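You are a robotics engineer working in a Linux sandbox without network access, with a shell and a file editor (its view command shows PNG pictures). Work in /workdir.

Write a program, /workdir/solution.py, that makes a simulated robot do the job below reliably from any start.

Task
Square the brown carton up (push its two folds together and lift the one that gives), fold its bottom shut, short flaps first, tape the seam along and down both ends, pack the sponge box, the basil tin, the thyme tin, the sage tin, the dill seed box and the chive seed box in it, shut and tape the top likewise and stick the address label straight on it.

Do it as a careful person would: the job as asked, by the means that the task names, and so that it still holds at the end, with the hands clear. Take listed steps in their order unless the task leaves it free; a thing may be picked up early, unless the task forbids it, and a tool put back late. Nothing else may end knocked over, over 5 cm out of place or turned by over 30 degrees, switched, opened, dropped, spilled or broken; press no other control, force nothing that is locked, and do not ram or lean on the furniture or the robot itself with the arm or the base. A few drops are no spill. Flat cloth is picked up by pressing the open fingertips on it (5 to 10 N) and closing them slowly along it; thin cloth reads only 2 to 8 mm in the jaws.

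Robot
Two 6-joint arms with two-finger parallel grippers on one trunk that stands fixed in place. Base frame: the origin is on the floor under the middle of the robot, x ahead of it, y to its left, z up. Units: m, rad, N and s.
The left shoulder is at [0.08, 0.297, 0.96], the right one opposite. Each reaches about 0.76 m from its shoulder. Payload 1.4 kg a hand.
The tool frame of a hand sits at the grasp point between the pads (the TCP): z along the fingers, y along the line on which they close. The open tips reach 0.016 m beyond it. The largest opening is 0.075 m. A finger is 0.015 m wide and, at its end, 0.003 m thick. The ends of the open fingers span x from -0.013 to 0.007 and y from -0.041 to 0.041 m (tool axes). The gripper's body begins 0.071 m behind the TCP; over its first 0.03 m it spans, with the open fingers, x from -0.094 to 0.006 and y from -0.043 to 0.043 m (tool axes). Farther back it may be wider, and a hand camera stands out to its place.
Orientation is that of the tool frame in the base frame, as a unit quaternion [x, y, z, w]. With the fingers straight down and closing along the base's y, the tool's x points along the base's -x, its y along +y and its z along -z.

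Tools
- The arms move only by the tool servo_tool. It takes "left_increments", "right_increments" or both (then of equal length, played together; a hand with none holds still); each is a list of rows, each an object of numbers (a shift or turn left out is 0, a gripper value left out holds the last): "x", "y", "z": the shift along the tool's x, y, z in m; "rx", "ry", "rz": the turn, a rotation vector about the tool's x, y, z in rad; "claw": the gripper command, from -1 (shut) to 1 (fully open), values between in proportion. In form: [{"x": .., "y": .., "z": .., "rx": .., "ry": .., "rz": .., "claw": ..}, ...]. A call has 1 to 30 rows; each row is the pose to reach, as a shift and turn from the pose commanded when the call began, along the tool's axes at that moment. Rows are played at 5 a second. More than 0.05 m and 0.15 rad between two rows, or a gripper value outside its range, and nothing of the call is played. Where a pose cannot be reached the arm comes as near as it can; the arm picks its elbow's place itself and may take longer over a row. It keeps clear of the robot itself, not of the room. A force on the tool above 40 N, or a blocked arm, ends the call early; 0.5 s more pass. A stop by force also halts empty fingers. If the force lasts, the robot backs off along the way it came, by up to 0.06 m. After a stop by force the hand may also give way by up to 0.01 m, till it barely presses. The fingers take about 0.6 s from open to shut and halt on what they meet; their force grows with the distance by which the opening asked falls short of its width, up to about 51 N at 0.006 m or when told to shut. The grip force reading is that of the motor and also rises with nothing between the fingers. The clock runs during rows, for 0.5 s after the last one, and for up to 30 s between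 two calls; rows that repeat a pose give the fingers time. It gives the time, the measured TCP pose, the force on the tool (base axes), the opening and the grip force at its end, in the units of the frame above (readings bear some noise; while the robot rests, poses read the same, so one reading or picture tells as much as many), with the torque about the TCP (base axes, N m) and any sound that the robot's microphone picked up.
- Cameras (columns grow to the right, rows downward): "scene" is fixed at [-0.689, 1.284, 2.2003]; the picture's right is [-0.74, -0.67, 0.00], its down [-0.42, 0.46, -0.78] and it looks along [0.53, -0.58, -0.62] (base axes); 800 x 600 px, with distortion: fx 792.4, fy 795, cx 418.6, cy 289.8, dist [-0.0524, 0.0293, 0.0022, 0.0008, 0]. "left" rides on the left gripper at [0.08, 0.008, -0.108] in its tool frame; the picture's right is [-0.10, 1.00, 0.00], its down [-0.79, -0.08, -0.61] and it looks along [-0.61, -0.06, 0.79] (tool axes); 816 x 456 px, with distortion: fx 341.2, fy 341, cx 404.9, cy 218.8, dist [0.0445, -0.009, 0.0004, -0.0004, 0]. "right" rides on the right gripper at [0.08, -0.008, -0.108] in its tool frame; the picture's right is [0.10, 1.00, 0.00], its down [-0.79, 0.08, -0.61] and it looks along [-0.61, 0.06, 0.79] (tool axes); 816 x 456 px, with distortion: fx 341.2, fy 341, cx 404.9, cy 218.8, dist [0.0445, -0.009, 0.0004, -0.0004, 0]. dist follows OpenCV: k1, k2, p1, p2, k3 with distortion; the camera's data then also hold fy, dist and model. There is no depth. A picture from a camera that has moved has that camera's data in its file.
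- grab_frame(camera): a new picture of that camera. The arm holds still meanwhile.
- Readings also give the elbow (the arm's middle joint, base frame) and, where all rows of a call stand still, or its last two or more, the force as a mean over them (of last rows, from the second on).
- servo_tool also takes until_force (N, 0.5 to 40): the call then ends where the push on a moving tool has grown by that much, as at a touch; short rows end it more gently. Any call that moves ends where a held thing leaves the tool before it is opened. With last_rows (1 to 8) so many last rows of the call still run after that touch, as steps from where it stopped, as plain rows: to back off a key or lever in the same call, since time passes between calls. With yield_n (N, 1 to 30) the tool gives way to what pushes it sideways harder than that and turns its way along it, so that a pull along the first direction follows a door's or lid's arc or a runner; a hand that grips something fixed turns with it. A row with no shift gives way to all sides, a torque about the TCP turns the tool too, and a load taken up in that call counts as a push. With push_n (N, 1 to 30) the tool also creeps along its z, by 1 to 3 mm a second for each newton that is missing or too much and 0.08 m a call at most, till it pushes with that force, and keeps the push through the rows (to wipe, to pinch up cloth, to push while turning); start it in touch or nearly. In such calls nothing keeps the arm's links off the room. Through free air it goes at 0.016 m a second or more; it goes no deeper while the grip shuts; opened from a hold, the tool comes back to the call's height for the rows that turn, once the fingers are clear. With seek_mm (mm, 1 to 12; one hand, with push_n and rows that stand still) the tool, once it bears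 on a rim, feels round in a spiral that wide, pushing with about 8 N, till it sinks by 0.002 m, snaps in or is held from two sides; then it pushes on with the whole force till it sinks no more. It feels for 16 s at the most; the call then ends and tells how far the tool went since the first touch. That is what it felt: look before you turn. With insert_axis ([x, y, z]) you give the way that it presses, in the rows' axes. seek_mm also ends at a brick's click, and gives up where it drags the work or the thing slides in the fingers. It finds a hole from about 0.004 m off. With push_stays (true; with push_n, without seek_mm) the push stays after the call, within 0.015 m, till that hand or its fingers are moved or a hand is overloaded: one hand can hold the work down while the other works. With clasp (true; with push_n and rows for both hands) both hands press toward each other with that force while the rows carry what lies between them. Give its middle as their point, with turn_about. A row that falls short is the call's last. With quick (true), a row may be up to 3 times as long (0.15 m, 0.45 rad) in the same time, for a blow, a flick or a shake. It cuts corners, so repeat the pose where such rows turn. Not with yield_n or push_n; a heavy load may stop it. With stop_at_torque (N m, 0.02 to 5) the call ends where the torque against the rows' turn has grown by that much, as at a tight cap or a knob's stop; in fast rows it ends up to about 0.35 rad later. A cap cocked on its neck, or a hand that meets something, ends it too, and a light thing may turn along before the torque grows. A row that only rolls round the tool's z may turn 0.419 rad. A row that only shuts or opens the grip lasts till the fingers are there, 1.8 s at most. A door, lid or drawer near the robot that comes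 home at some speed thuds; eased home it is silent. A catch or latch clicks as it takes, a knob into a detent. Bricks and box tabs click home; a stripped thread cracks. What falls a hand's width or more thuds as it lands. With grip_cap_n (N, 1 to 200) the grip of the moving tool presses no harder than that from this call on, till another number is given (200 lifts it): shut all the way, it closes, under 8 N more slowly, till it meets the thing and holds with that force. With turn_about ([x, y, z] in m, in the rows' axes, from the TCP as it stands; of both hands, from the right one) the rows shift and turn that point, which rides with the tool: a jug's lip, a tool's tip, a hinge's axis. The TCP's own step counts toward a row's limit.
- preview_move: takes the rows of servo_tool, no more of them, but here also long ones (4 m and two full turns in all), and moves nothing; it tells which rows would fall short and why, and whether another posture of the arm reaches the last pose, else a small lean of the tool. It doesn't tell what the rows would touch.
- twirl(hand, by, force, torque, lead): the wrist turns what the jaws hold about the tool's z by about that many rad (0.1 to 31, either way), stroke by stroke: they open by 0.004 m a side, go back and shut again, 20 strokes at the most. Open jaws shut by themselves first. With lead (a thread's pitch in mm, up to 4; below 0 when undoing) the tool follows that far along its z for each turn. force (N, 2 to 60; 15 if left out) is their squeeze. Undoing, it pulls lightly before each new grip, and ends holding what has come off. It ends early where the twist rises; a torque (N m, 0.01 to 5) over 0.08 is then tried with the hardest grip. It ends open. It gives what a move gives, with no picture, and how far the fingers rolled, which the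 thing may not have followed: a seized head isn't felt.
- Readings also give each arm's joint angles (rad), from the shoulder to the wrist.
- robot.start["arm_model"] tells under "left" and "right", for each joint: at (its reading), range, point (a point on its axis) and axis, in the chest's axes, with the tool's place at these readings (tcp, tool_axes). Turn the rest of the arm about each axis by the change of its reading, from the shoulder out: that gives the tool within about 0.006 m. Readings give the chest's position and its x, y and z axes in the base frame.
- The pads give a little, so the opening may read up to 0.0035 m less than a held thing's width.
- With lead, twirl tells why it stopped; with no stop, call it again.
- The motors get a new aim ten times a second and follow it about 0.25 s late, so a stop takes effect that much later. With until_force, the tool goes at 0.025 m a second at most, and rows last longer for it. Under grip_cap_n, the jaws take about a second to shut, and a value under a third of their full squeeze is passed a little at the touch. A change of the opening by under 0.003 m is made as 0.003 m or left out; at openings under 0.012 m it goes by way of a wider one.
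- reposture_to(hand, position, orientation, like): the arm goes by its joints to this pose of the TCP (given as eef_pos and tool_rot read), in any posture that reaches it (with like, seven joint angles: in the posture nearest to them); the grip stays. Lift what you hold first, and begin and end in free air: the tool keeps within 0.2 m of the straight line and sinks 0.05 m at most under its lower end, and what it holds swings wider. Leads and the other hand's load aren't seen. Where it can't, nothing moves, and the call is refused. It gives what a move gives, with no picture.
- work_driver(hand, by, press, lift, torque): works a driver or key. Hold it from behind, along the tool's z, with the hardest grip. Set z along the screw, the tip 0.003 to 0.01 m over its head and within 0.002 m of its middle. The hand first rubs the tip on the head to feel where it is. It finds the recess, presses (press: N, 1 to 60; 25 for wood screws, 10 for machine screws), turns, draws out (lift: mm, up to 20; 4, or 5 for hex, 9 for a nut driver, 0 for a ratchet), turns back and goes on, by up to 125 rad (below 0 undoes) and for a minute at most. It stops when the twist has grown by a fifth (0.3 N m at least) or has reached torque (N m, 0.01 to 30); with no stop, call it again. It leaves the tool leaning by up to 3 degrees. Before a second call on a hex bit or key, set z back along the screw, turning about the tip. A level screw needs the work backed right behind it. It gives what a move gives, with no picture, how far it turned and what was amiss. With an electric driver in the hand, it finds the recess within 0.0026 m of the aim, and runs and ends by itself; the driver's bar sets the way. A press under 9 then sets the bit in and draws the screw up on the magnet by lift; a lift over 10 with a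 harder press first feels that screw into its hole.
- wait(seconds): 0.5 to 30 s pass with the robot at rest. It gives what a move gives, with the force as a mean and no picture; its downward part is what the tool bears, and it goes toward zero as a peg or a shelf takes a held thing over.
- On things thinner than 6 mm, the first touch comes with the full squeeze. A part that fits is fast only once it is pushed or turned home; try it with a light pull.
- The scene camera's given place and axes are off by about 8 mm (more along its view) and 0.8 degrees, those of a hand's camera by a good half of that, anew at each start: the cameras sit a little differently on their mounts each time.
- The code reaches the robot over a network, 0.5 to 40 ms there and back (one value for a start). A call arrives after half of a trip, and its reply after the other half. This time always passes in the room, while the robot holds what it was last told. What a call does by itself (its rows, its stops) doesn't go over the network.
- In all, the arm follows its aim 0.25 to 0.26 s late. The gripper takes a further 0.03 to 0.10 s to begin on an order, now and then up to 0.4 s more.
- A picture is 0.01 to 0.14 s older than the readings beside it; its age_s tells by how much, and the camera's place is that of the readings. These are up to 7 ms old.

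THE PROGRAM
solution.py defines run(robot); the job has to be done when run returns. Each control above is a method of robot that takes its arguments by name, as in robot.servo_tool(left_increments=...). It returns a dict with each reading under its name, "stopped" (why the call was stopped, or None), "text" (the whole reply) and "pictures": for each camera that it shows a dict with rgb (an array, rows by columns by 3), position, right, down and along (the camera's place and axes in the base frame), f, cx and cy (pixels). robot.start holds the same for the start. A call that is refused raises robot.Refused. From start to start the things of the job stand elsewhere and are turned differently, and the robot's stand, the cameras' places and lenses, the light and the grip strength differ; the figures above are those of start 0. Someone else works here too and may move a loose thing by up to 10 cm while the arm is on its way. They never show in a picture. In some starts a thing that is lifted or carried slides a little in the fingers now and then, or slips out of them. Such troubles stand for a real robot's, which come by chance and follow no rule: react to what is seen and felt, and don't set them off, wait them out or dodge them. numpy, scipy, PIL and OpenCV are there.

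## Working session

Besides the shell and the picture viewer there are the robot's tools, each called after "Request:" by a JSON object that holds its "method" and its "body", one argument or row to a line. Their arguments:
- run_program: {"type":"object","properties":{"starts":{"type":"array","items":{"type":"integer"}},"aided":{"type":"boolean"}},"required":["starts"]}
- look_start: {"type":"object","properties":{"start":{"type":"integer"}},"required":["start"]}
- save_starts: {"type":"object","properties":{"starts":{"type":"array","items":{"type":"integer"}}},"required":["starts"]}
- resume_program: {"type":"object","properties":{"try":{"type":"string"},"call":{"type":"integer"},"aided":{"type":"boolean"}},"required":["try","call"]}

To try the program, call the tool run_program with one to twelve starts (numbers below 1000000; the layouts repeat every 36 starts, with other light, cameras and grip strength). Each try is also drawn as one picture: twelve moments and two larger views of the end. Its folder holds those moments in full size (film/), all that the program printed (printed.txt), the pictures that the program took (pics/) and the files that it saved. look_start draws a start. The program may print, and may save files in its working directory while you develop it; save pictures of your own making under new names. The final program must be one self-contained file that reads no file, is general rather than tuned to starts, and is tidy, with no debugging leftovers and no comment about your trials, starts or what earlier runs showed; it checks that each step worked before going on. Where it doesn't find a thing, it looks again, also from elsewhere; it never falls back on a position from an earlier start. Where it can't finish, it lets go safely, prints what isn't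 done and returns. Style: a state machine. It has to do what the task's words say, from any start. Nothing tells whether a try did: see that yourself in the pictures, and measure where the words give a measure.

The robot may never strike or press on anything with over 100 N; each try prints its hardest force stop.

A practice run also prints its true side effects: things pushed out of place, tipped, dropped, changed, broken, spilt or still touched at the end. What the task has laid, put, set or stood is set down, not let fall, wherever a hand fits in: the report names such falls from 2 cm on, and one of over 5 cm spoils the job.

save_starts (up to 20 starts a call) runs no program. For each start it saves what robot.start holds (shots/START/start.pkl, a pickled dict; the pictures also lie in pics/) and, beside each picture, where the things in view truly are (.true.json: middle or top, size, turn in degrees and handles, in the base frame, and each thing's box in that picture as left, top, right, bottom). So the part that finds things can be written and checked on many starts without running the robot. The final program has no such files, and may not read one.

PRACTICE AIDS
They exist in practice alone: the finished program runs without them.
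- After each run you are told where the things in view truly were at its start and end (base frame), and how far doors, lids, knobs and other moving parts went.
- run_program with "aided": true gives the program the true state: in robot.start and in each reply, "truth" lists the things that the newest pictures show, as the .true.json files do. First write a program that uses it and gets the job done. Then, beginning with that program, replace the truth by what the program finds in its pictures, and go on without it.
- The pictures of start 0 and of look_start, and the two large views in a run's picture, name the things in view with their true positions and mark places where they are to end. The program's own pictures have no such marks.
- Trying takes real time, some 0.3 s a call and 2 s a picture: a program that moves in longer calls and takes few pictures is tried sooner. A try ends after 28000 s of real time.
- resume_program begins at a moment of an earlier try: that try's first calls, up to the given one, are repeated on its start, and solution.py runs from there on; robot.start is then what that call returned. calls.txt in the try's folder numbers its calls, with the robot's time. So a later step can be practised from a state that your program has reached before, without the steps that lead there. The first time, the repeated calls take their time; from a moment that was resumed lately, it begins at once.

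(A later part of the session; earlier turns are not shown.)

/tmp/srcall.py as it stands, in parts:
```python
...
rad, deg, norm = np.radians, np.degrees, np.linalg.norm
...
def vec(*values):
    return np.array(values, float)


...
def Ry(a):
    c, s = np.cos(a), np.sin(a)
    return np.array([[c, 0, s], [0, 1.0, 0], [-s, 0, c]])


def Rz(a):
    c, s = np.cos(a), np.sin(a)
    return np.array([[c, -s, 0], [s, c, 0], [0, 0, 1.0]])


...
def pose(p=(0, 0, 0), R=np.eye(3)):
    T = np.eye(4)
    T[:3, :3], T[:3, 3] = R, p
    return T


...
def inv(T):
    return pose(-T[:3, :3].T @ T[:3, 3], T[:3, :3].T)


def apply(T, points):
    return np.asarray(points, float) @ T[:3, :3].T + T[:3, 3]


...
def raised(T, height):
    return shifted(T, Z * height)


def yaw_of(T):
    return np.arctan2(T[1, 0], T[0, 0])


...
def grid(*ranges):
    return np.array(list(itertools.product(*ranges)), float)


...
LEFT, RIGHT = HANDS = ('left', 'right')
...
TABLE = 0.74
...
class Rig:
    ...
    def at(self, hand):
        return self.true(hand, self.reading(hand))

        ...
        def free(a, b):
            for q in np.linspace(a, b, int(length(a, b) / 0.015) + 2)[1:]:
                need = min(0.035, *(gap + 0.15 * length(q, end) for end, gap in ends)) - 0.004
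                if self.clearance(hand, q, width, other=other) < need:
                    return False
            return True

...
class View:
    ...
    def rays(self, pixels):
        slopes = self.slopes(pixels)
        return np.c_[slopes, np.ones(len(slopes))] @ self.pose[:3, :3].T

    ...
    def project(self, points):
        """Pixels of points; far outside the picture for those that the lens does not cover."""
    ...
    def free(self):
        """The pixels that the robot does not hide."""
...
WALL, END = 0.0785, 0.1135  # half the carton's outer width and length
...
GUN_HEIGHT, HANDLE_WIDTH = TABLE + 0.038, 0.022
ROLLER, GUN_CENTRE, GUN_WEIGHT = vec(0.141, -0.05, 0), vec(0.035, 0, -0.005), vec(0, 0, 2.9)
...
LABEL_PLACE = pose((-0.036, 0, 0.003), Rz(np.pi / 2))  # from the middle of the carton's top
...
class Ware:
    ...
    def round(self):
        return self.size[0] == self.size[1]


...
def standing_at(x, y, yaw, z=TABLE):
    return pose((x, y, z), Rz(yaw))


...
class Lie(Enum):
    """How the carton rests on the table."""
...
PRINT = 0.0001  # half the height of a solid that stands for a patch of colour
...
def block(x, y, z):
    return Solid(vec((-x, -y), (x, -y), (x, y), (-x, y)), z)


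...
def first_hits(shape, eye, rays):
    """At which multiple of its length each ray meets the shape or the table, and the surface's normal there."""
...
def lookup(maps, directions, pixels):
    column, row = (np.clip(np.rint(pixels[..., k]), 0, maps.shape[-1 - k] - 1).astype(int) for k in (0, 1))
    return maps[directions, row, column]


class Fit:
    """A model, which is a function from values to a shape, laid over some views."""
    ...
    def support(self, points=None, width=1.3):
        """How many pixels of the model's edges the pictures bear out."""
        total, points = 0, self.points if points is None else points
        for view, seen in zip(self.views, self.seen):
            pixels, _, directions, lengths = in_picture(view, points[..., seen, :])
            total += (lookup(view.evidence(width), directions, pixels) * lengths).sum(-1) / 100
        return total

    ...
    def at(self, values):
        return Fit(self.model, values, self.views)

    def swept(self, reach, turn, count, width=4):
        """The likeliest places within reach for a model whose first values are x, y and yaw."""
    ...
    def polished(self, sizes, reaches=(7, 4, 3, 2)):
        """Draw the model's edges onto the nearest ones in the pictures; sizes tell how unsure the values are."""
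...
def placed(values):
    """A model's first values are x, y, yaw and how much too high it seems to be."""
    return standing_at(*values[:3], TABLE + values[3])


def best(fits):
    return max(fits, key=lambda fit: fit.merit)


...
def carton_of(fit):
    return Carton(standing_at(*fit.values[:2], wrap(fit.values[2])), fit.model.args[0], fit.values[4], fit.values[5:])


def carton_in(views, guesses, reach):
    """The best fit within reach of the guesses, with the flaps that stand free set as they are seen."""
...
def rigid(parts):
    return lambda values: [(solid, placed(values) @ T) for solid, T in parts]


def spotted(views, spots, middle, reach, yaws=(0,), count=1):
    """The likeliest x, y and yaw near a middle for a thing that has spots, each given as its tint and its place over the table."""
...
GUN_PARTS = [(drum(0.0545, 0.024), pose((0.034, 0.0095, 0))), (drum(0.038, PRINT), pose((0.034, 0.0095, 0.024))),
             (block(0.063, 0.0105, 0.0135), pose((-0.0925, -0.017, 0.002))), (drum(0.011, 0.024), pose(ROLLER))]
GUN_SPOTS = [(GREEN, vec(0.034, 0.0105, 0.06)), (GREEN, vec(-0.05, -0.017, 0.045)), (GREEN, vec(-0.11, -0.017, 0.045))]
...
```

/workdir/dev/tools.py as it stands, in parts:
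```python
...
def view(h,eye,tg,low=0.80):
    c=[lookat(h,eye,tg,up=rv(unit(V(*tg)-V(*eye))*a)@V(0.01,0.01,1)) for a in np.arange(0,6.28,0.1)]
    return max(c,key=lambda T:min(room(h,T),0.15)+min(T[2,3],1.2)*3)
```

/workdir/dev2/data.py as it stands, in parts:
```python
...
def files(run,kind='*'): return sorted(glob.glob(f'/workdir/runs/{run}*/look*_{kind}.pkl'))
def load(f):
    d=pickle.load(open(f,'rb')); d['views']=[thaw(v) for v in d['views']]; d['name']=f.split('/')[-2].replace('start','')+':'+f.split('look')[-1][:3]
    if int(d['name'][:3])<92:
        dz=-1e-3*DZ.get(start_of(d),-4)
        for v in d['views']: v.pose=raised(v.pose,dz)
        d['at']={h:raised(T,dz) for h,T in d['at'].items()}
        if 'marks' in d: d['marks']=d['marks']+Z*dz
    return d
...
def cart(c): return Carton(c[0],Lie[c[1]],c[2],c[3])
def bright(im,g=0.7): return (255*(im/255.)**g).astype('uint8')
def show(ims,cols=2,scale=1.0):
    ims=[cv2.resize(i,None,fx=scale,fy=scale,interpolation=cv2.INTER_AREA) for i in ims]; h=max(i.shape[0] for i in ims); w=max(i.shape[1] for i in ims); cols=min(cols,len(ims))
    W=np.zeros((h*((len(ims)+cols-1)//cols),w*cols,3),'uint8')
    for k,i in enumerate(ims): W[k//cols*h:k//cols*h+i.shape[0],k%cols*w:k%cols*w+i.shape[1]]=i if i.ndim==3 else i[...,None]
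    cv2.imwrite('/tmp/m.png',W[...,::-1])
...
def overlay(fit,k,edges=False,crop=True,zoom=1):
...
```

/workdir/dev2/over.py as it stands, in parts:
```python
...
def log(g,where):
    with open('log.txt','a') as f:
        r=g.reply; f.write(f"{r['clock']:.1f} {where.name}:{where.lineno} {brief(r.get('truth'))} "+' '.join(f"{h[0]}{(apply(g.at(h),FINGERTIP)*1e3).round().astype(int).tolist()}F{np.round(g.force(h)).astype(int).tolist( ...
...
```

```bash
cd /workdir; cat > /tmp/t6.py <<'E'
from data import *
fs=[f for r in ('091','088','086') for f in files(r,'hold')]; ims=[]
def held_fit(views,G): return Fit(lambda v:[(s,G@pose((v[0],v[3],v[1]),Ry(v[2]))@T) for s,T in GUN_PARTS],np.zeros(4),views)
for f in fs:
    d=load(f); G=d['at'][RIGHT]@inv(d['hold']); t=d['truth']['green tape gun']; t0=time.process_time()
    def res(x):
        H=G@pose((x[0],0,x[1]),Ry(x[2])); return np.r_[H[:3,3]-t['centre'],apply(H,(-0.093,-0.017,0))-t['handles'][0],0.06*(np.arccos(H[2,2])-rad(t['tilt']))]
    r=least_squares(res,np.zeros(3)); fit=held_fit(d['views'],G)
    c=sorted((fit.at([x,z,a,0]) for x,z,a in grid(np.arange(-0.016,0.009,0.006),np.arange(-0.016,0.009,0.006),(-0.12,0,0.12))),key=lambda f:-f.support(width=4))[:5]
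    x=best(k.polished((0.005,0.005,0.05,0.001)) for k in c)
    rol=lambda v: apply(pose((v[0],0,v[1]),Ry(v[2])),ROLLER)-ROLLER
    print(d['name'],'truth',(r.x*(1e3,1e3,57.3)).round(1),'res',round(norm(r.fun)*1e3,1),'fit',(x.values*(1e3,1e3,57.3,1e3)).round(1),'roller',(rol(r.x)[::2]*1e3).round(),(rol(x.values)[::2]*1e3).round(),'share %.2f ext %.0f t %.1f'%(x.share,x.extent,time.process_time()-t0))
    if len(ims)<4 and f in fs[::5]: ims+=[overlay(x,k,crop=False) for k in (0,1)]
show(ims,2,1)
E
dev2/py /tmp/t6.py
```

```text
091_18:020 truth [-3.1  1.1  1.1] res 1.2 fit [-0.9  1.1 -0.6  1. ] roller [-3. -2.] [-1.  3.] share 0.52 ext 982 t 0.5
091_19:020 truth [-2. -1.  1.] res 2.7 fit [ 2.  -3.5 -0.3  0.2] roller [-2. -3.] [ 2. -3.] share 0.56 ext 1005 t 0.5
091_19:057 truth [3.6 0.4 0.8] res 1.2 fit [ 7.8 -1.5 -0.7 -0.4] roller [ 4. -2.] [8. 0.] share 0.53 ext 843 t 0.5
091_3:020 truth [-3.8 -5.6  1.5] res 4.9 fit [-0.5 -5.2  0.8  1.3] roller [-4. -9.] [-1. -7.] share 0.57 ext 1117 t 0.5
088_16:022 truth [-3.3 -2.7  1.2] res 1.2 fit [-0.4 -4.2 -0.6  1.1] roller [-3. -6.] [-0. -3.] share 0.54 ext 901 t 0.5
088_16:064 truth [-2.4 -3.1  0.9] res 1.6 fit [-0.  -3.4 -1.   1.5] roller [-2. -5.] [-0. -1.] share 0.52 ext 913 t 0.5
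088_3:026 truth [-2.6 -2.6  1.7] res 3.8 fit [-2.7 -3.   0.6  1.8] roller [-3. -7.] [-3. -4.] share 0.55 ext 1011 t 0.5
088_3:072 truth [-4.2 -3.   1.6] res 3.1 fit [-3.2 -3.7 -0.5  1.4] roller [-4. -7.] [-3. -2.] share 0.51 ext 1027 t 0.5
086_2:022 truth [-3.5 -8.2  1.1] res 2.4 fit [ 0.  -8.6  0.6  0.2] roller [ -4. -11.] [  0. -10.] share 0.50 ext 900 t 0.5
086_2:062 truth [ -2.4 -10.2   0.8] res 2.8 fit [  1.8 -11.1  -0.5  -0.5] roller [ -2. -12.] [  2. -10.] share 0.50 ext 877 t 0.5
086_3:031 truth [-11.7  -9.2   3.2] res 3.3 fit [ -9.9 -11.3   1.7   1.8] roller [-12. -17.] [-10. -15.] share 0.57 ext 1106 t 0.5
086_5:024 truth [-1.6 -2.4  0.9] res 1.1 fit [-0.3 -4.5 -0.3  0.4] roller [-2. -5.] [-0. -4.] share 0.48 ext 970 t 0.5
086_5:065 truth [ 0.4 -4.1  0.9] res 1.2 fit [ 2.3 -4.4 -0.3  0.3] roller [ 0. -6.] [ 2. -4.] share 0.49 ext 982 t 0.6
086_7:020 truth [-0.6 -0.7  0.8] res 1.0 fit [ 2.5 -3.2 -1.2  0.7] roller [-1. -3.] [ 2. -0.] share 0.56 ext 872 t 0.6
086_7:058 truth [ 5.1 -2.5  0.5] res 1.1 fit [ 8.2 -0.4  5.  -0. ] roller [ 5. -4.] [  8. -13.] share 0.37 ext 824 t 0.6
```

View /tmp/m.png

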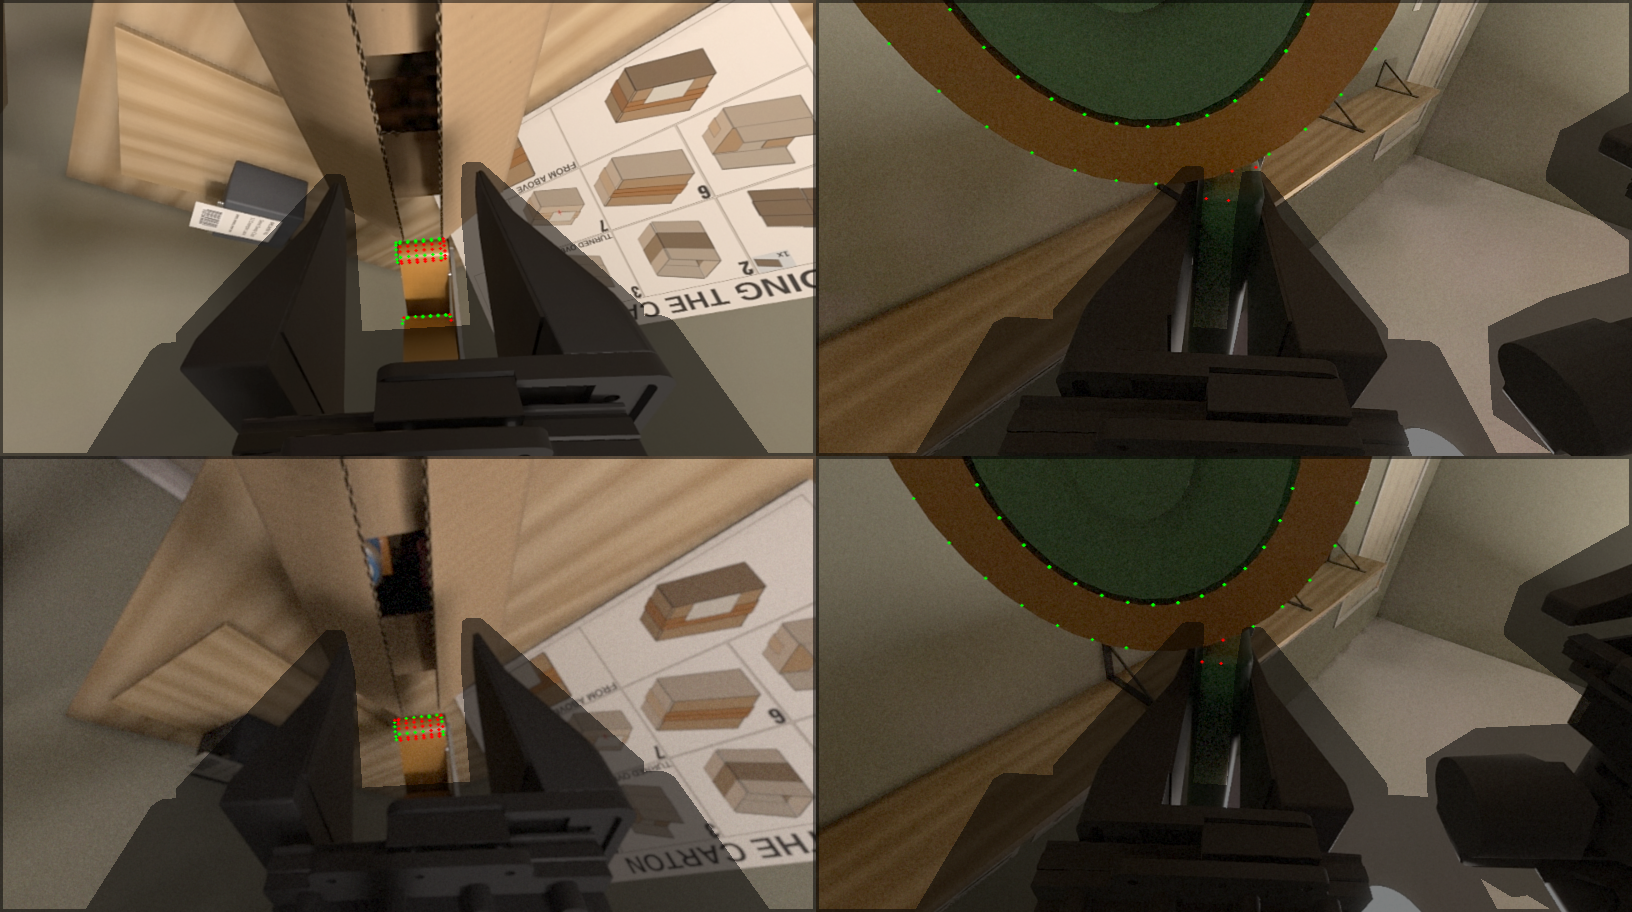

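```bash
cd /workdir; cat > /tmp/t7.py <<'E'
from data import *
fs=[f for r in ('091','086') for f in files(r,'gun')]; rng=np.random.default_rng(0); E=[]
def gun_in(views,G,reach):
    model=rigid([(s,pose(Z*0.038)@T) for s,T in GUN_PARTS]); yaw=yaw_of(G)
    starts=[(*G[:2,3],yaw)]+spotted(views,GUN_SPOTS,G[:2,3],reach,yaw+rad(np.arange(-60,61,10)),2)
    return best(f.polished((0.005,0.005,0.05,0.002)) for s in starts for f in Fit(model,(*s,0),views).swept(0.025,0.2,3))
for f in fs:
    d=load(f); t=d['truth']['green tape gun']; T=standing_at(*t['centre'][:2],rad(t['yaw']),GUN_HEIGHT); t0=time.process_time()
    a=rng.uniform(0,6.28); G=T@standing_at(*(0.07*vec(np.cos(a),np.sin(a))),rng.normal(0,0.2),0)
    x=gun_in(d['views'],G,0.13); e=inv(T)@standing_at(*x.values[:3],GUN_HEIGHT); e=np.r_[e[:2,3]*1e3,deg(yaw_of(e)),x.values[3]*1e3,x.share,x.extent,time.process_time()-t0,(apply(e,(-0.055,-0.017,0))[1]+0.017)*1e3]; E.append(e)
    if np.hypot(*e[:2])>6 or abs(e[2])>3 or x.share<0.42: print(d['name'],e.round(2),t['tilt'],t['centre'][2])
print(len(E)); print(np.percentile(E,(0,10,50,90,100),axis=0).round(2))
ims=[]
for f in [f for r in ('091','088','086') for f in files(r,'label')][:2]: ims+=[bright(v.rgb) for v in load(f)['views']]
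for f in [f for r in ('091','088','086') for f in files(r,'hanging')][:3]:
    d=load(f); ims+=[bright(v.rgb) for v in d['views']]; print(d['name'],d['truth']['address label'])
show(ims,2,0.8)
E
dev2/py /tmp/t7.py
```

```text
086_2:015 [   4.73    3.76   -0.29   -1.74    0.6  1112.31    0.27    4.04] 0 0.778
086_3:023 [   3.02    5.57    0.3     2.13    0.52 1172.37    0.32    5.28] 0 0.778
086_5:063 [-12.92   1.02   0.46   4.89   0.31 979.3    0.42   0.58] 0 0.778
48
[[ -12.92   -0.93   -0.55   -2.99    0.31  817.16    0.25   -1.46]
 [  -1.28    0.06   -0.29   -1.77    0.52  883.99    0.28   -0.13]
 [   1.21    1.88    0.19    0.86    0.63 1057.06    0.38    1.42]
 [   4.08    4.7     0.66    3.45    0.73 1298.2     0.43    5.  ]
 [   4.73    5.57    1.07    4.99    0.75 1381.51    0.46    5.63]]
091_19:066 {'name': 'address label', 'centre': [0.391, -0.045, 0.926], 'size': [0.076, 0.114, 0.0], 'yaw': 10.0, 'tilt': 51, 'foot_top_z': [0.883, 0.969]}
088_16:073 {'name': 'address label', 'centre': [0.391, 0.063, 0.931], 'size': [0.076, 0.114, 0.0], 'yaw': 11.0, 'tilt': 52, 'foot_top_z': [0.888, 0.974]}
088_3:081 {'name': 'address label', 'centre': [0.5, -0.455, 0.824], 'size': [0.076, 0.114, 0.0], 'yaw': -86.0, 'tilt': 0, 'foot_top_z': [0.823, 0.825]}
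```

View /tmp/m.png

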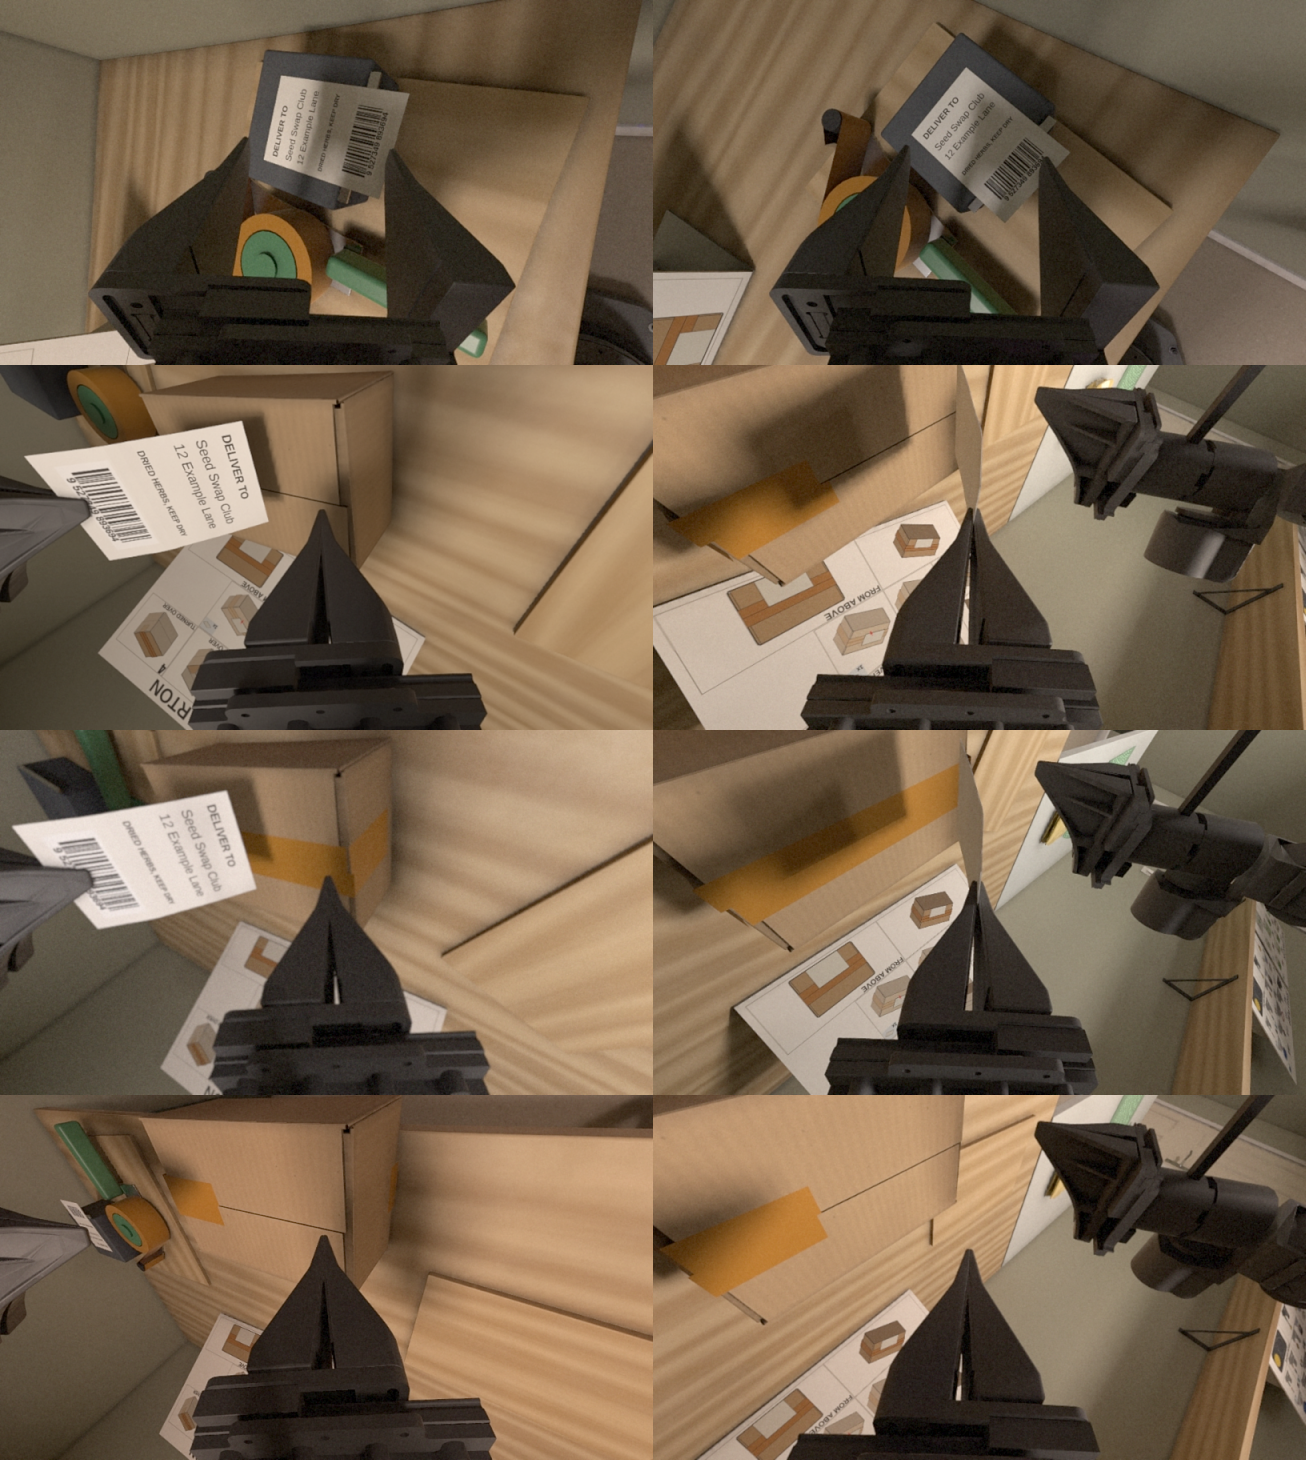

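```bash
cd /workdir; cat > /tmp/t8.py <<'E'
from data import *
def contrast(fit,view,points,normal):
    """points: n x 3 x 3 (left, middle, right)"""
    eye=view.pose[:3,3]; P=points.reshape(-1,3); rays=P-eye; px=view.project(P)
    ok=lookup(view.free[None],0,px)&(first_hits(fit.model(fit.values),eye,rays)[0]>0.97)&(-rays@normal/norm(rays,axis=1)>0.3)
    t=np.log(lookup(cv2.blur(view.rgb,(3,3))[None].transpose(0,1,2,3),0,px) if 0 else cv2.blur(view.rgb,(3,3))[np.clip(px[:,1].round().astype(int),0,455),np.clip(px[:,0].round().astype(int),0,815)]+5.0)
    w=(t[:,0]-t[:,2]).reshape(-1,3); ok=ok.reshape(-1,3); side=np.where(ok[:,::2],w[:,::2],np.nan)
    return np.where(ok[:,1],w[:,1]-np.fmin(*side.T),np.nan)
for f in [f for r in ('091','088','086') for f in files(r,'carton')]:
    d=load(f); c=cart(d['carton'])
    if not c.shut or c.lie is Lie.ON_SIDE: continue
    x=carton_in(d['views'],[c],0.02); c=carton_of(x); B=raised(c.crease,x.values[3]); out=''
    if x.share<0.34: continue
    for P,n in ((grid([0],np.linspace(-0.1,0.1,9),[0.002]),Z),(grid([0],[-END],[-0.012,-0.022,-0.032,-0.042]),-Y),(grid([0],[END],[-0.012,-0.022,-0.032,-0.042]),Y)):
        pts=apply(B,P[:,None]+np.outer((-0.05,0.007,0.05),X)); v=np.array([contrast(x,v,pts,B[:3,:3]@n) for v in d['views']])
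        out+=' | '+' '.join('  .' if np.isnan(a) else '%3d'%(a*10) for a in np.fmax(*v))
    print(d['name'].ljust(10),'%3d'%deg(yaw_of(B)),out)
E
dev2/py /tmp/t8.py 2>&1 | grep -v Warn
cat > /tmp/t9.py <<'E'
from data import *
SHEET=block(0.057,0.038,PRINT)
for f in [f for r in ('091','088','086') for f in files(r,'label')]:
    d=load(f); t=d['truth']['address label']; L=standing_at(*t['centre'][:2],rad(t['yaw']+90),0.824)
    m=rigid([(SHEET,pose(Z*0.084))]); x=best(k.polished((0.005,0.005,0.05,0.002)) for k in Fit(m,(L[0,3]+0.01,L[1,3]-0.01,yaw_of(L)+0.05,0),d['views']).swept(0.04,0.2,3))
    e=inv(L)@placed(x.values); print(d['name'],'feeder',(e[:2,3]*1e3).round(1),deg(yaw_of(e)).round(1),round(x.values[3]*1e3,1),'share %.2f'%x.share,t['centre'][2])
for f in [f for r in ('091','088','086') for f in files(r,'hanging')]:
    d=load(f); t=d['truth']['address label']; E=raised(d['B']@LABEL_PLACE,0.035)@pose(X*0.057)
    def m(v): return [(SHEET,E@pose((v[0],v[1],v[3]),Ry(v[4])@Rz(v[2]))@pose(-X*0.057))]
    fit=Fit(m,(0,0,0,0,rad(52)),d['views'][:1]); c=sorted((fit.at([x,y,a,z,rad(52)]) for x,y,a,z in grid((-0.012,0,0.012),np.linspace(-0.016,0.016,5),(-0.15,0,0.15),(-0.01,0,0.01))),key=lambda f:-f.support(width=4))[:5]
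    x=best(k.polished((0.005,0.005,0.05,0.005,0.05),(12,7,4,3,2)) for k in c); T=x.model(x.values)[0][1]
    print(d['name'],'hang',(x.values*(1e3,1e3,57.3,1e3,57.3)).round(1),'share %.2f ext %d'%(x.share,x.extent),'centre err',((T[:3,3]-t['centre'])*1e3).round(),'true yaw',round(t['yaw']-deg(yaw_of(d['B'])),1),t['tilt'],'true centre',(apply(inv(E),t['centre'])*1e3).round())
for r in ('091_start19','088_start16','088_start3','086_start2','086_start5','086_start7','085','084'):
  for f in files(r,'carton')[-2:]:
    d=load(f); c=cart(d['carton']); x=carton_in(d['views'],[c],0.02); B=carton_of(x).crease; L=B@LABEL_PLACE
    m=rigid([(SHEET,pose(Z*(L[2,3]-TABLE)))]); y=best(k.polished((0.005,0.005,0.05,0.002)) for k in Fit(m,(*L[:2,3],yaw_of(L),x.values[3]),d['views']).swept(0.04,0.4,3))
    e=inv(L)@placed(y.values); t=d['truth']['address label']; print(d['name'],'on carton',(e[:2,3]*1e3).round(1),deg(yaw_of(e)).round(1),'share %.2f ext %d'%(y.share,y.extent),'carton %.2f'%x.share,t['centre'][2],t['yaw']-round(deg(yaw_of(c.place))))
E
dev2/py /tmp/t9.py
```

```text
091_18:022  49  |   9   9   9   9   9   9   8   8   8 |   .   .   .   . |   .   .   .   .
091_18:024   0  |   8   8   8   9   9   9   9   9   9 |   .   .   2   0 |   6   1   0   0
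091_19:022  47  |  10   9  10   0   0   0   0   0   0 |   .   .   .   . |   .   .   .   .
091_19:024   0  |  10   9   9   0   0   0   0   0   0 |   0   0   2   2 |   0   0   0   0
091_19:059  45  |  10   9  10   0   0   0   0   0   0 |   .   .   .   . |   .   .   .   .
091_19:063  10  |   9   9   9   0   0   0   0   0   0 |   .   .   .   . |   0   0   0   0
091_19:067  10  |  10  10  14   6   5   5   5   0   0 |   1   1   2   4 |   0   0   0   0
091_3:022   57  |   9   9   9   9  10   9   9   9   9 |   .   .   .   . |   6   0   0   0
091_3:024    2  |   9  10  10  10   9   9   9  10  10 |   .   .   .   . |   7   0   0   0
088_16:066  51  |  10   9  10   9   9   9   9   8   8 |   .   .   .   . |   .   .   .   .
088_16:070  11  |  10   9   8   9   9  10  10  10  10 |   .   .   .   . |   6   6   7   6
088_16:074  14  |   9   9  13  13  12  11  11  10  10 |   .   .   .   . |   8   8   7   7
088_3:028   43  |  10  10   9  10   9   9   9  10   9 |   .   .   .   . |   6   0   0   0
088_3:030    0  |   9   9   9   9   9   9  10   9  10 |   0   1   0   2 |   7   0   0   0
088_3:074    9  |   7   4   4   0   0   .   .   .   . |   3   4   5   3 |   .   .   .   .
088_3:078    1  |   9  10  10   0   0   0   0   0   0 |   3   2   1   4 |   0   0   0   0
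086_2:024   48  |   9   9   9   9   9   9   9   8   8 |   .   .   .   . |   5   .   .   .
086_2:026    0  |   9   9   9   9   9   9   9   9   9 |   .   .   .   . |   6   0   0   0
086_2:064   53  |   8   8   8   9   9   9   9   9   9 |   .   .   .   . |   7   7   8   6
086_2:068   10  |  10   9   9   9   9   9   9   9   9 |   .   .   .   . |   7   6   6   6
086_2:072   11  |   9   8  15  14  14  14  14   9   9 |   .   .   .   . |   7   7   7   7
086_3:033   44  |  11  10  10   9   9   9   9   9   8 |   .   .   .   . |   .   .   .   .
086_3:035    4  |   9   9  10  10   9  10  10  10   9 |   0  -1   0   0 |   0   0   0   0
086_5:026   56  |   9   9   8   9   8   8   9   8   9 |   .   .   .   . |   6   0   0   0
086_5:028    1  |  10  10   9   9  10   9   9  10   9 |   .   .   .   . |   5   0   0   0
086_5:067   52  |   9   9   9   9   9  10   9   9   9 |   .   .   .   . |   5   5   5   5
086_5:071   10  |   9  10  10  10   9   9   9  10   9 |   .   .   .   . |   7   6   6   7
086_5:075   14  |   9   9  14  14  14  14  15   9  10 |   .   .   .   . |   9   8   8   8
086_7:022   49  |   9   9  10   9   9   9   8   8   8 |   .   .   .   . |   .   .   .   .
086_7:024    2  |   8   9   9   9   9   9   9   9   9 |   .   .   .   . |   5   0   0   0
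086_7:060   52  |  11   9   9   9   9   9   9   9   9 |   .   .   .   . |   6   5   5   6
086_7:064   11  |  10   9   9   9   9   9   9   8  10 |   .   .   .   . |   6   7   6   6
086_7:068   15  |   9   9  14  15  15  15  15   9   9 |   .   .   .   . |   8   7   7   8
091_19:064 feeder [-4.7 -0.7] 0.4 -1.1 share 0.78 0.824
088_16:071 feeder [-7.1 -3. ] -0.8 0.8 share 0.74 0.824
088_3:079 feeder [-6.4 -1.3] -0.7 1.0 share 0.77 0.824
086_2:069 feeder [-6.3  0.1] -0.1 1.5 share 0.81 0.824
086_5:072 feeder [-1.2  1.4] 0.4 1.4 share 0.75 0.824
086_7:065 feeder [-0.   1.5] 0.2 0.1 share 0.79 0.824
091_19:066 hang [ 4.7  3.3  1.1  4.  47. ] share 0.68 ext 975 centre err [-1.  0.  1.] true yaw -0.0 51 true centre [-35.   1.  45.]
088_16:073 hang [-3.7  4.7 -0.6 11.5 49.3] share 0.66 ext 927 centre err [-3.  4.  5.] true yaw -0.0 52 true centre [-46.   3.  50.]
088_3:081 hang [-30.5   8.9 -10.1 -16.6  45.9] share 0.23 ext 1044 centre err [-204.  515.   81.] true yaw -87.0 0 true centre [-588. -176.  -57.]
086_2:071 hang [ 3.8  4.   0.8 13.  45.5] share 0.68 ext 910 centre err [-1.  2.  1.] true yaw -1.0 52 true centre [-38.   3.  53.]
086_5:074 hang [ 4.9  1.9  0.8  5.7 47.4] share 0.64 ext 971 centre err [0. 1. 2.] true yaw -0.0 51 true centre [-35.   1.  46.]
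086_7:067 hang [ 6.7  4.2  1.9  4.2 47.1] share 0.64 ext 975 centre err [-1.  1.  3.] true yaw 1.0 52 true centre [-34.   1.  43.]
091_19:063 on carton [46.9  4.7] 0.2 share 0.59 ext 1524 carton 0.44 0.824 -109.0
091_19:067 on carton [-0.8 -1.3] -0.1 share 0.68 ext 1443 carton 0.41 0.845 0.0
088_16:070 on carton [38.3 23.4] 0.3 share 0.30 ext 1370 carton 0.47 0.824 -111.0
088_16:074 on carton [-5.5 -1.1] -1.4 share 0.66 ext 1416 carton 0.48 0.845 -1.0
088_3:078 on carton [47.9  3.5] -0.3 share 0.41 ext 1503 carton 0.37 0.824 -87.0
088_3:082 on carton [23.8  5.2] -0.1 share 0.49 ext 1335 carton 0.32 0.824 -89.0
086_2:068 on carton [49.6 25.3] 0.2 share 0.32 ext 1483 carton 0.61 0.824 -102.0
086_2:072 on carton [-5.1  1.4] -1.2 share 0.70 ext 1491 carton 0.50 0.845 -1.0
086_5:071 on carton [46.4 26.5] -0.1 share 0.36 ext 1445 carton 0.61 0.824 -95.0
086_5:075 on carton [ 1.6 -1.3] -0.1 share 0.72 ext 1463 carton 0.56 0.846 0.0
086_7:064 on carton [46.  26.6] -0.2 share 0.36 ext 1391 carton 0.60 0.824 -102.0
086_7:068 on carton [ 2.6 -0.5] 0.8 share 0.70 ext 1458 carton 0.54 0.845 1.0
085_0:035 on carton [47.2 26.3] -0.2 share 0.36 ext 1506 carton 0.62 0.824 -98.0
085_0:036 on carton [47.  26.4] -1.0 share 0.31 ext 1503 carton 0.60 0.824 -98.0
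084_0:060 on carton [-1.9  1.3] 0.1 share 0.15 ext 1333 carton 0.42 0.824 -84.0
084_0:062 on carton [-3.2 17.1] 3.1 share 0.15 ext 1199 carton 0.42 0.824 -83.0
```

```bash
cd /workdir; cat > /tmp/t10.py <<'E'
from data import *
ims=[]
for r,k in (('091_start18',24),('091_start3',24),('086_start5',28),('086_start7',24),('091_start19',24),('088_start3',30),('088_start16',70),('086_start7',64)):
    d=load(f'/workdir/runs/{r}/look{k:03d}_carton.pkl'); c=cart(d['carton']); x=carton_in(d['views'],[c],0.02); B=raised(carton_of(x).crease,x.values[3])
    for v,s in zip(d['views'],(1,-1)):
        u,w=np.meshgrid(np.arange(-0.09,0.09,0.0005),np.arange(0.02,-0.11,-0.0005)); P=apply(B,np.stack([u,np.full_like(u,s*END),w],-1))
        im=bright(cv2.remap(v.rgb,v.project(P).astype('float32'),None,cv2.INTER_LINEAR),0.55).copy()
        for z in (0,20,40,60): cv2.line(im,(0,40+2*z),(30,40+2*z),(0,255,0))
        cv2.putText(im,f"{d['name']} {c.lie.name[:3]} {s}",(40,250),0,0.5,(255,255,255)); ims.append(im)
show(ims,4,1)
E
dev2/py /tmp/t10.py; grep -n "lay_tape\|roll:" runs/091_start3/log.txt | sed -E 's/ [a-z]+[BTW][-0-9]+//g' | cut -c1-230 | tail -16
```

```text
139:525.3 lay_tape:1694 |carton [0.441, -0.046, 0.866] -34 90 |gun [0.339, 0.112, 1.051] -36 89 |label [0.5, -0.455, 0.824] -86 0 l[466, 97, 912]F[1, 0, 18]w0 r[310, 148, 1058]F[0, -3, 4]w22 R[-5, 100, 9]L54f[-2, -2, 4]
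140:527.0 lay_tape:1695 |carton [0.441, -0.046, 0.866] -34 90 |gun [0.331, 0.119, 1.054] -35 90 |label [0.5, -0.455, 0.824] -86 0 l[467, 97, 912]F[1, -1, 18]w0 r[303, 153, 1066]F[1, 0, -6]w22 R[0, 112, 14]L52f[0, -1, -6]
141:528.4 lay_tape:1696 |carton [0.441, -0.046, 0.866] -34 90 |gun [0.311, 0.134, 1.054] -34 90 |label [0.5, -0.455, 0.824] -86 0 l[467, 97, 912]F[1, 0, 18]w0 r[283, 168, 1066]F[0, 0, -4]w22 R[1, 137, 13]L52f[0, 0, -4]
142:529.3 lay_tape:1696 |carton [0.441, -0.046, 0.866] -34 90 |gun [0.314, 0.131, 1.051] -34 90 |label [0.5, -0.455, 0.824] -86 0 l[467, 97, 912]F[0, 0, 18]w0 r[288, 164, 1063]F[1, 5, -5]w22 R[0, 131, 10]L52f[4, 2, -5]
143:530.6 lay_tape:1697 |carton [0.441, -0.046, 0.866] -34 90 |gun [0.312, 0.133, 1.035] -33 90 |label [0.5, -0.455, 0.824] -86 0 l[467, 97, 912]F[0, 0, 18]w0 r[286, 165, 1047]F[-1, -1, 1]w22 R[2, 133, -7]L51f[-1, 0, 1]
144:531.6 lay_tape:1697 |carton [0.441, -0.046, 0.866] -34 90 |gun [0.312, 0.132, 1.036] -33 91 |label [0.5, -0.455, 0.824] -86 0 l[467, 97, 912]F[1, 0, 18]w0 r[286, 164, 1048]F[-3, 2, 0]w22 R[2, 133, -6]L51f[0, 3, 0]
145:532.5 lay_tape:1697 |carton [0.442, -0.045, 0.866] -34 90 |gun [0.312, 0.131, 1.036] -32 92 |label [0.5, -0.455, 0.824] -86 0 l[467, 97, 912]F[0, -1, 18]w0 r[286, 162, 1048]F[-3, 3, -1]w22 R[3, 133, -6]L51f[1, 4, -1]
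146:533.5 lay_tape:1697 |carton [0.442, -0.045, 0.866] -34 90 |gun [0.311, 0.13, 1.037] -31 92 |label [0.5, -0.455, 0.824] -86 0 l[467, 97, 912]F[0, -1, 18]w0 r[285, 160, 1049]F[-2, 6, -1]w22 R[3, 132, -6]L51f[3, 5, -1]
147:534.8 lay_tape:1699 |carton [0.441, -0.045, 0.866] -34 90 |gun [0.31, 0.127, 1.037] -30 93 |label [0.5, -0.455, 0.824] -86 0 l[467, 97, 912]F[0, -1, 18]w0 r[285, 156, 1048]F[-6, 4, 2]w22 R[1, 129, -6]L52f[0, 7, 2]
148:536.6 lay_tape:1700 |carton [0.455, -0.041, 0.866] -33 90 |gun [0.312, 0.128, 1.033] -28 97 |label [0.5, -0.455, 0.824] -86 0 l[467, 97, 912]F[0, 1, 18]w0 r[287, 157, 1041]F[-8, 4, 6]w22 R[10, 122, -7]L54f[-1, 9, 6]
149:538.1 lay_tape:1701 |carton [0.462, -0.036, 0.866] -33 91 |gun [0.311, 0.13, 1.028] -26 100 |label [0.5, -0.455, 0.824] -86 0 l[467, 98, 912]F[0, 0, 17]w0 r[285, 159, 1033]F[-8, 5, 9]w22 R[17, 120, -10]L57f[0, 9, 9]
150:540.0 lay_tape:1703 |carton [0.468, -0.032, 0.865] -32 91 |gun [0.338, 0.114, 1.047] -22 101 |label [0.5, -0.455, 0.824] -86 0 l[466, 99, 910]F[0, -1, 18]w0 r[313, 140, 1062]F[-6, 5, 6]w22 R[23, 116, -6]L44f[1, 8, 6]
151:541.6 lay_tape:1703 |carton [0.472, -0.034, 0.866] -32 91 |gun [0.355, 0.102, 1.056] -20 102 |label [0.5, -0.455, 0.824] -86 0 l[466, 99, 910]F[0, -1, 17]w0 r[333, 127, 1075]F[-7, 5, 7]w22 R[26, 110, -3]L38f[0, 8, 7]
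152:543.9 lay_tape:1705 |carton [0.471, -0.035, 0.866] -32 91 |gun [0.316, 0.128, 1.008] -35 89 |label [0.5, -0.455, 0.824] -86 0 l[466, 99, 911]F[1, 0, 17]w0 r[291, 160, 1030]F[0, -3, -5]w22 R[-1, 158, -46]L39f[-3, -2, -5]
153:545.9 lay_tape:1706 |carton [0.464, -0.048, 0.866] -32 90 |gun [0.317, 0.128, 1.008] -35 89 |label [0.5, -0.455, 0.824] -86 0 l[473, 93, 919]F[-4, 0, 1]w0 r[291, 160, 1030]F[-1, -3, -5]w22 R[-1, 159, -46]L39f[-3, -1, -5]
154:551.5 lay_tape:1707 |carton [0.464, -0.048, 0.866] -32 90 |gun [0.591, -0.058, 1.109] -71 89 |label [0.5, -0.455, 0.824] -86 0 l[476, 91, 963]F[1, 0, -2]w0 r[586, -39, 1143]F[-9, -2, -7]w22 R[-1, -78, 50]L-0f[-6, 7, -7]
```

View /tmp/m.png

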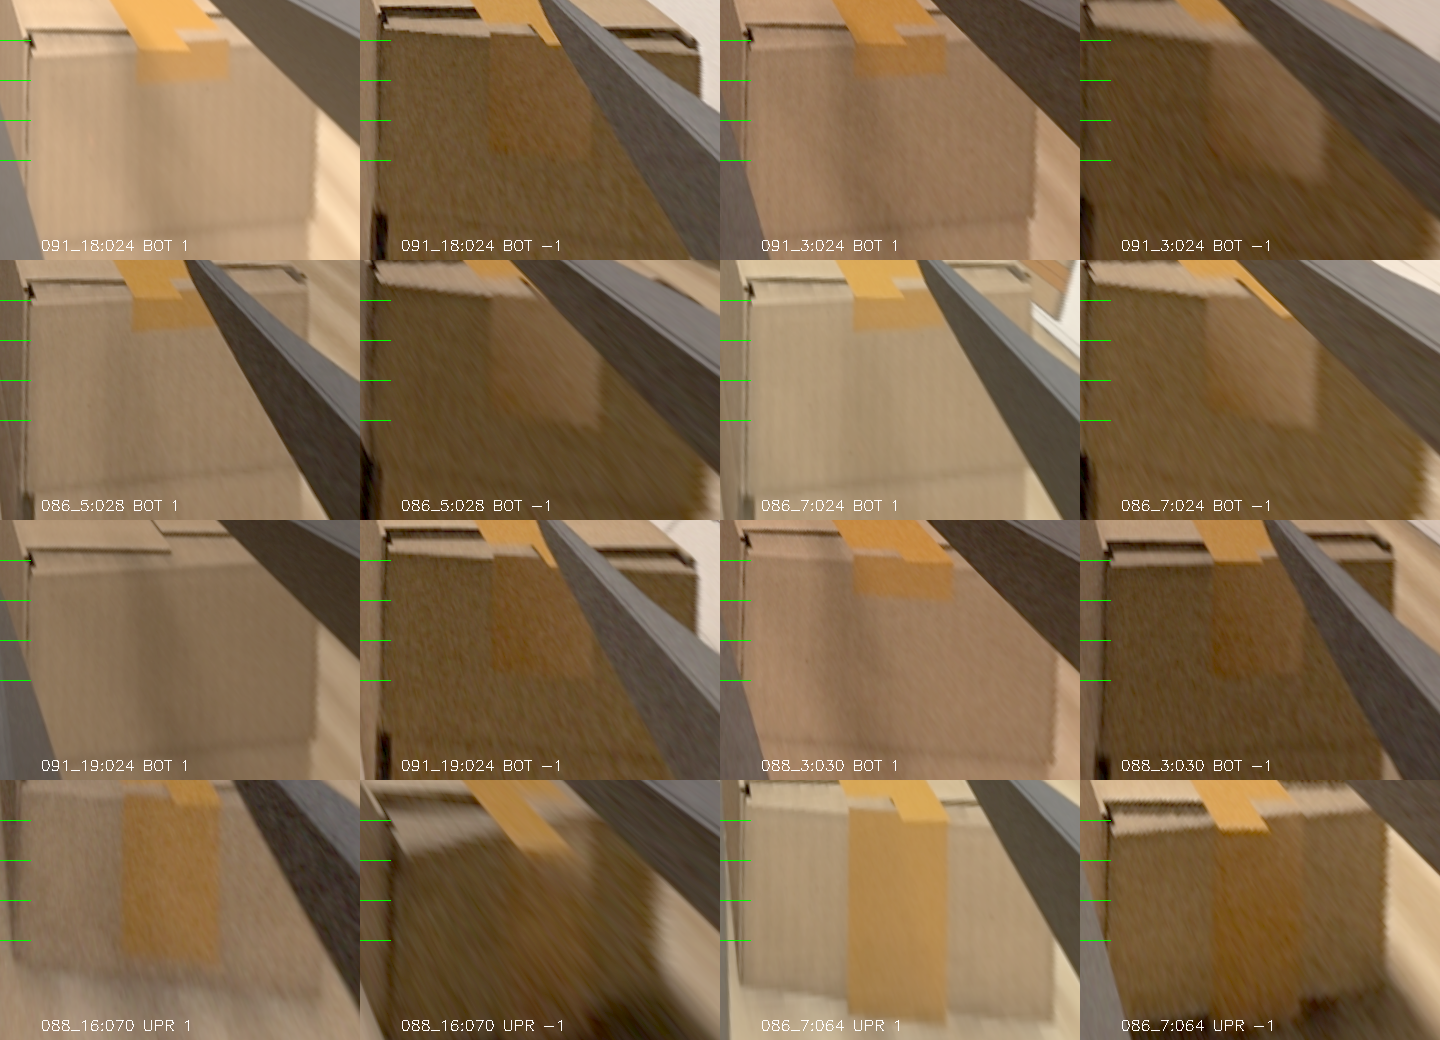

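```bash
cd /workdir; for r in 086_start7 091_start18; do echo $r; grep "lay_tape" runs/$r/log.txt | sed -E 's/ [a-z]+[BTW][-0-9]+//g; s/\|label.*l\[/l[/; s/\|gun \[[^]]*\]/gun/; s/lay_tape//; s/w[0-9]+//g' | awk '/L5[0-9]|L4[0-9]|L3[0-9]/' | cut -c1-170; done; tail -5 runs/091_start18/printed.txt | cut -c1-600
```

```text
086_start7
091_start18
550.6 :1694 |carton [0.339, -0.149, 0.866] -42 90 gun -44 89 l[384, -10, 911]F[0, -1, 20] r[235, 71, 1060]F[1, -4, 3] R[-4, 102, 9]L54f[-2, -3, 3]
552.0 :1695 |carton [0.339, -0.149, 0.866] -42 90 gun -43 90 l[384, -10, 911]F[-1, 0, 20] r[230, 77, 1066]F[1, -2, -8] R[-1, 114, 10]L52f[-1, -2, -8]
553.3 :1696 |carton [0.339, -0.149, 0.866] -42 90 gun -42 90 l[384, -10, 911]F[1, 0, 21] r[212, 93, 1064]F[0, -5, -4] R[0, 137, 8]L52f[-4, -3, -4]
554.2 :1696 |carton [0.339, -0.149, 0.866] -42 90 gun -42 90 l[384, -10, 911]F[0, -1, 20] r[218, 89, 1070]F[-1, 1, -7] R[1, 133, 13]L51f[0, 1, -7]
555.5 :1697 |carton [0.339, -0.149, 0.866] -42 90 gun -42 90 l[384, -10, 911]F[-1, 0, 20] r[217, 88, 1049]F[-1, -1, -2] R[-1, 132, -8]L52f[-1, 0, -2]
557.0 :1699 |carton [0.34, -0.149, 0.866] -42 90 gun -42 91 l[384, -10, 911]F[-1, 0, 19] r[222, 83, 1050]F[-7, 7, 1] R[1, 125, -7]L51f[0, 10, 1]
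558.8 :1700 |carton [0.347, -0.141, 0.866] -42 90 gun -39 94 l[384, -10, 911]F[0, 0, 20] r[220, 89, 1043]F[-8, 6, 9] R[17, 124, -9]L54f[-1, 10, 9]
560.3 :1701 |carton [0.351, -0.136, 0.865] -42 90 gun -37 95 l[384, -10, 911]F[-1, 0, 19] r[216, 95, 1035]F[-10, 8, 12] R[27, 125, -11]L57f[-1, 12, 12]
562.2 :1703 |carton [0.36, -0.14, 0.865] -40 91 gun -36 96 l[384, -10, 911]F[0, 0, 18] r[245, 69, 1064]F[-7, 7, 11] R[28, 116, -8]L45f[1, 10, 11]
563.8 :1703 |carton [0.363, -0.137, 0.864] -40 91 gun -33 97 l[383, -10, 910]F[-1, 0, 19] r[263, 52, 1079]F[-4, 7, 10] R[32, 115, -6]L36f[2, 8, 10]
566.1 :1705 |carton [0.355, -0.146, 0.866] -40 90 gun -47 88 l[384, -10, 911]F[-1, -1, 20] r[221, 83, 1037]F[0, -4, -4] R[-1, 156, -42]L40f[-4, -3, -4]
568.2 :1706 |carton [0.352, -0.149, 0.866] -40 90 gun -47 88 l[389, -16, 922]F[-1, 2, 1] r[221, 83, 1037]F[-1, -3, -4] R[-1, 157, -42]L40f[-3, -2, -4]
calibrated 155 cpu 104 marks (1618, 3)
SQUARE0 155; STAND2 269; TROUBLE 299 a pose was out of reach [('stand', 1532), ('grip', 1885), ('grip', 402)]
FOLD_SHORT4 310; FOLD_LONG6 357; TAPE8 431; TURN10 606; PACK13 708; FOLD_SHORT20 1024; 
```

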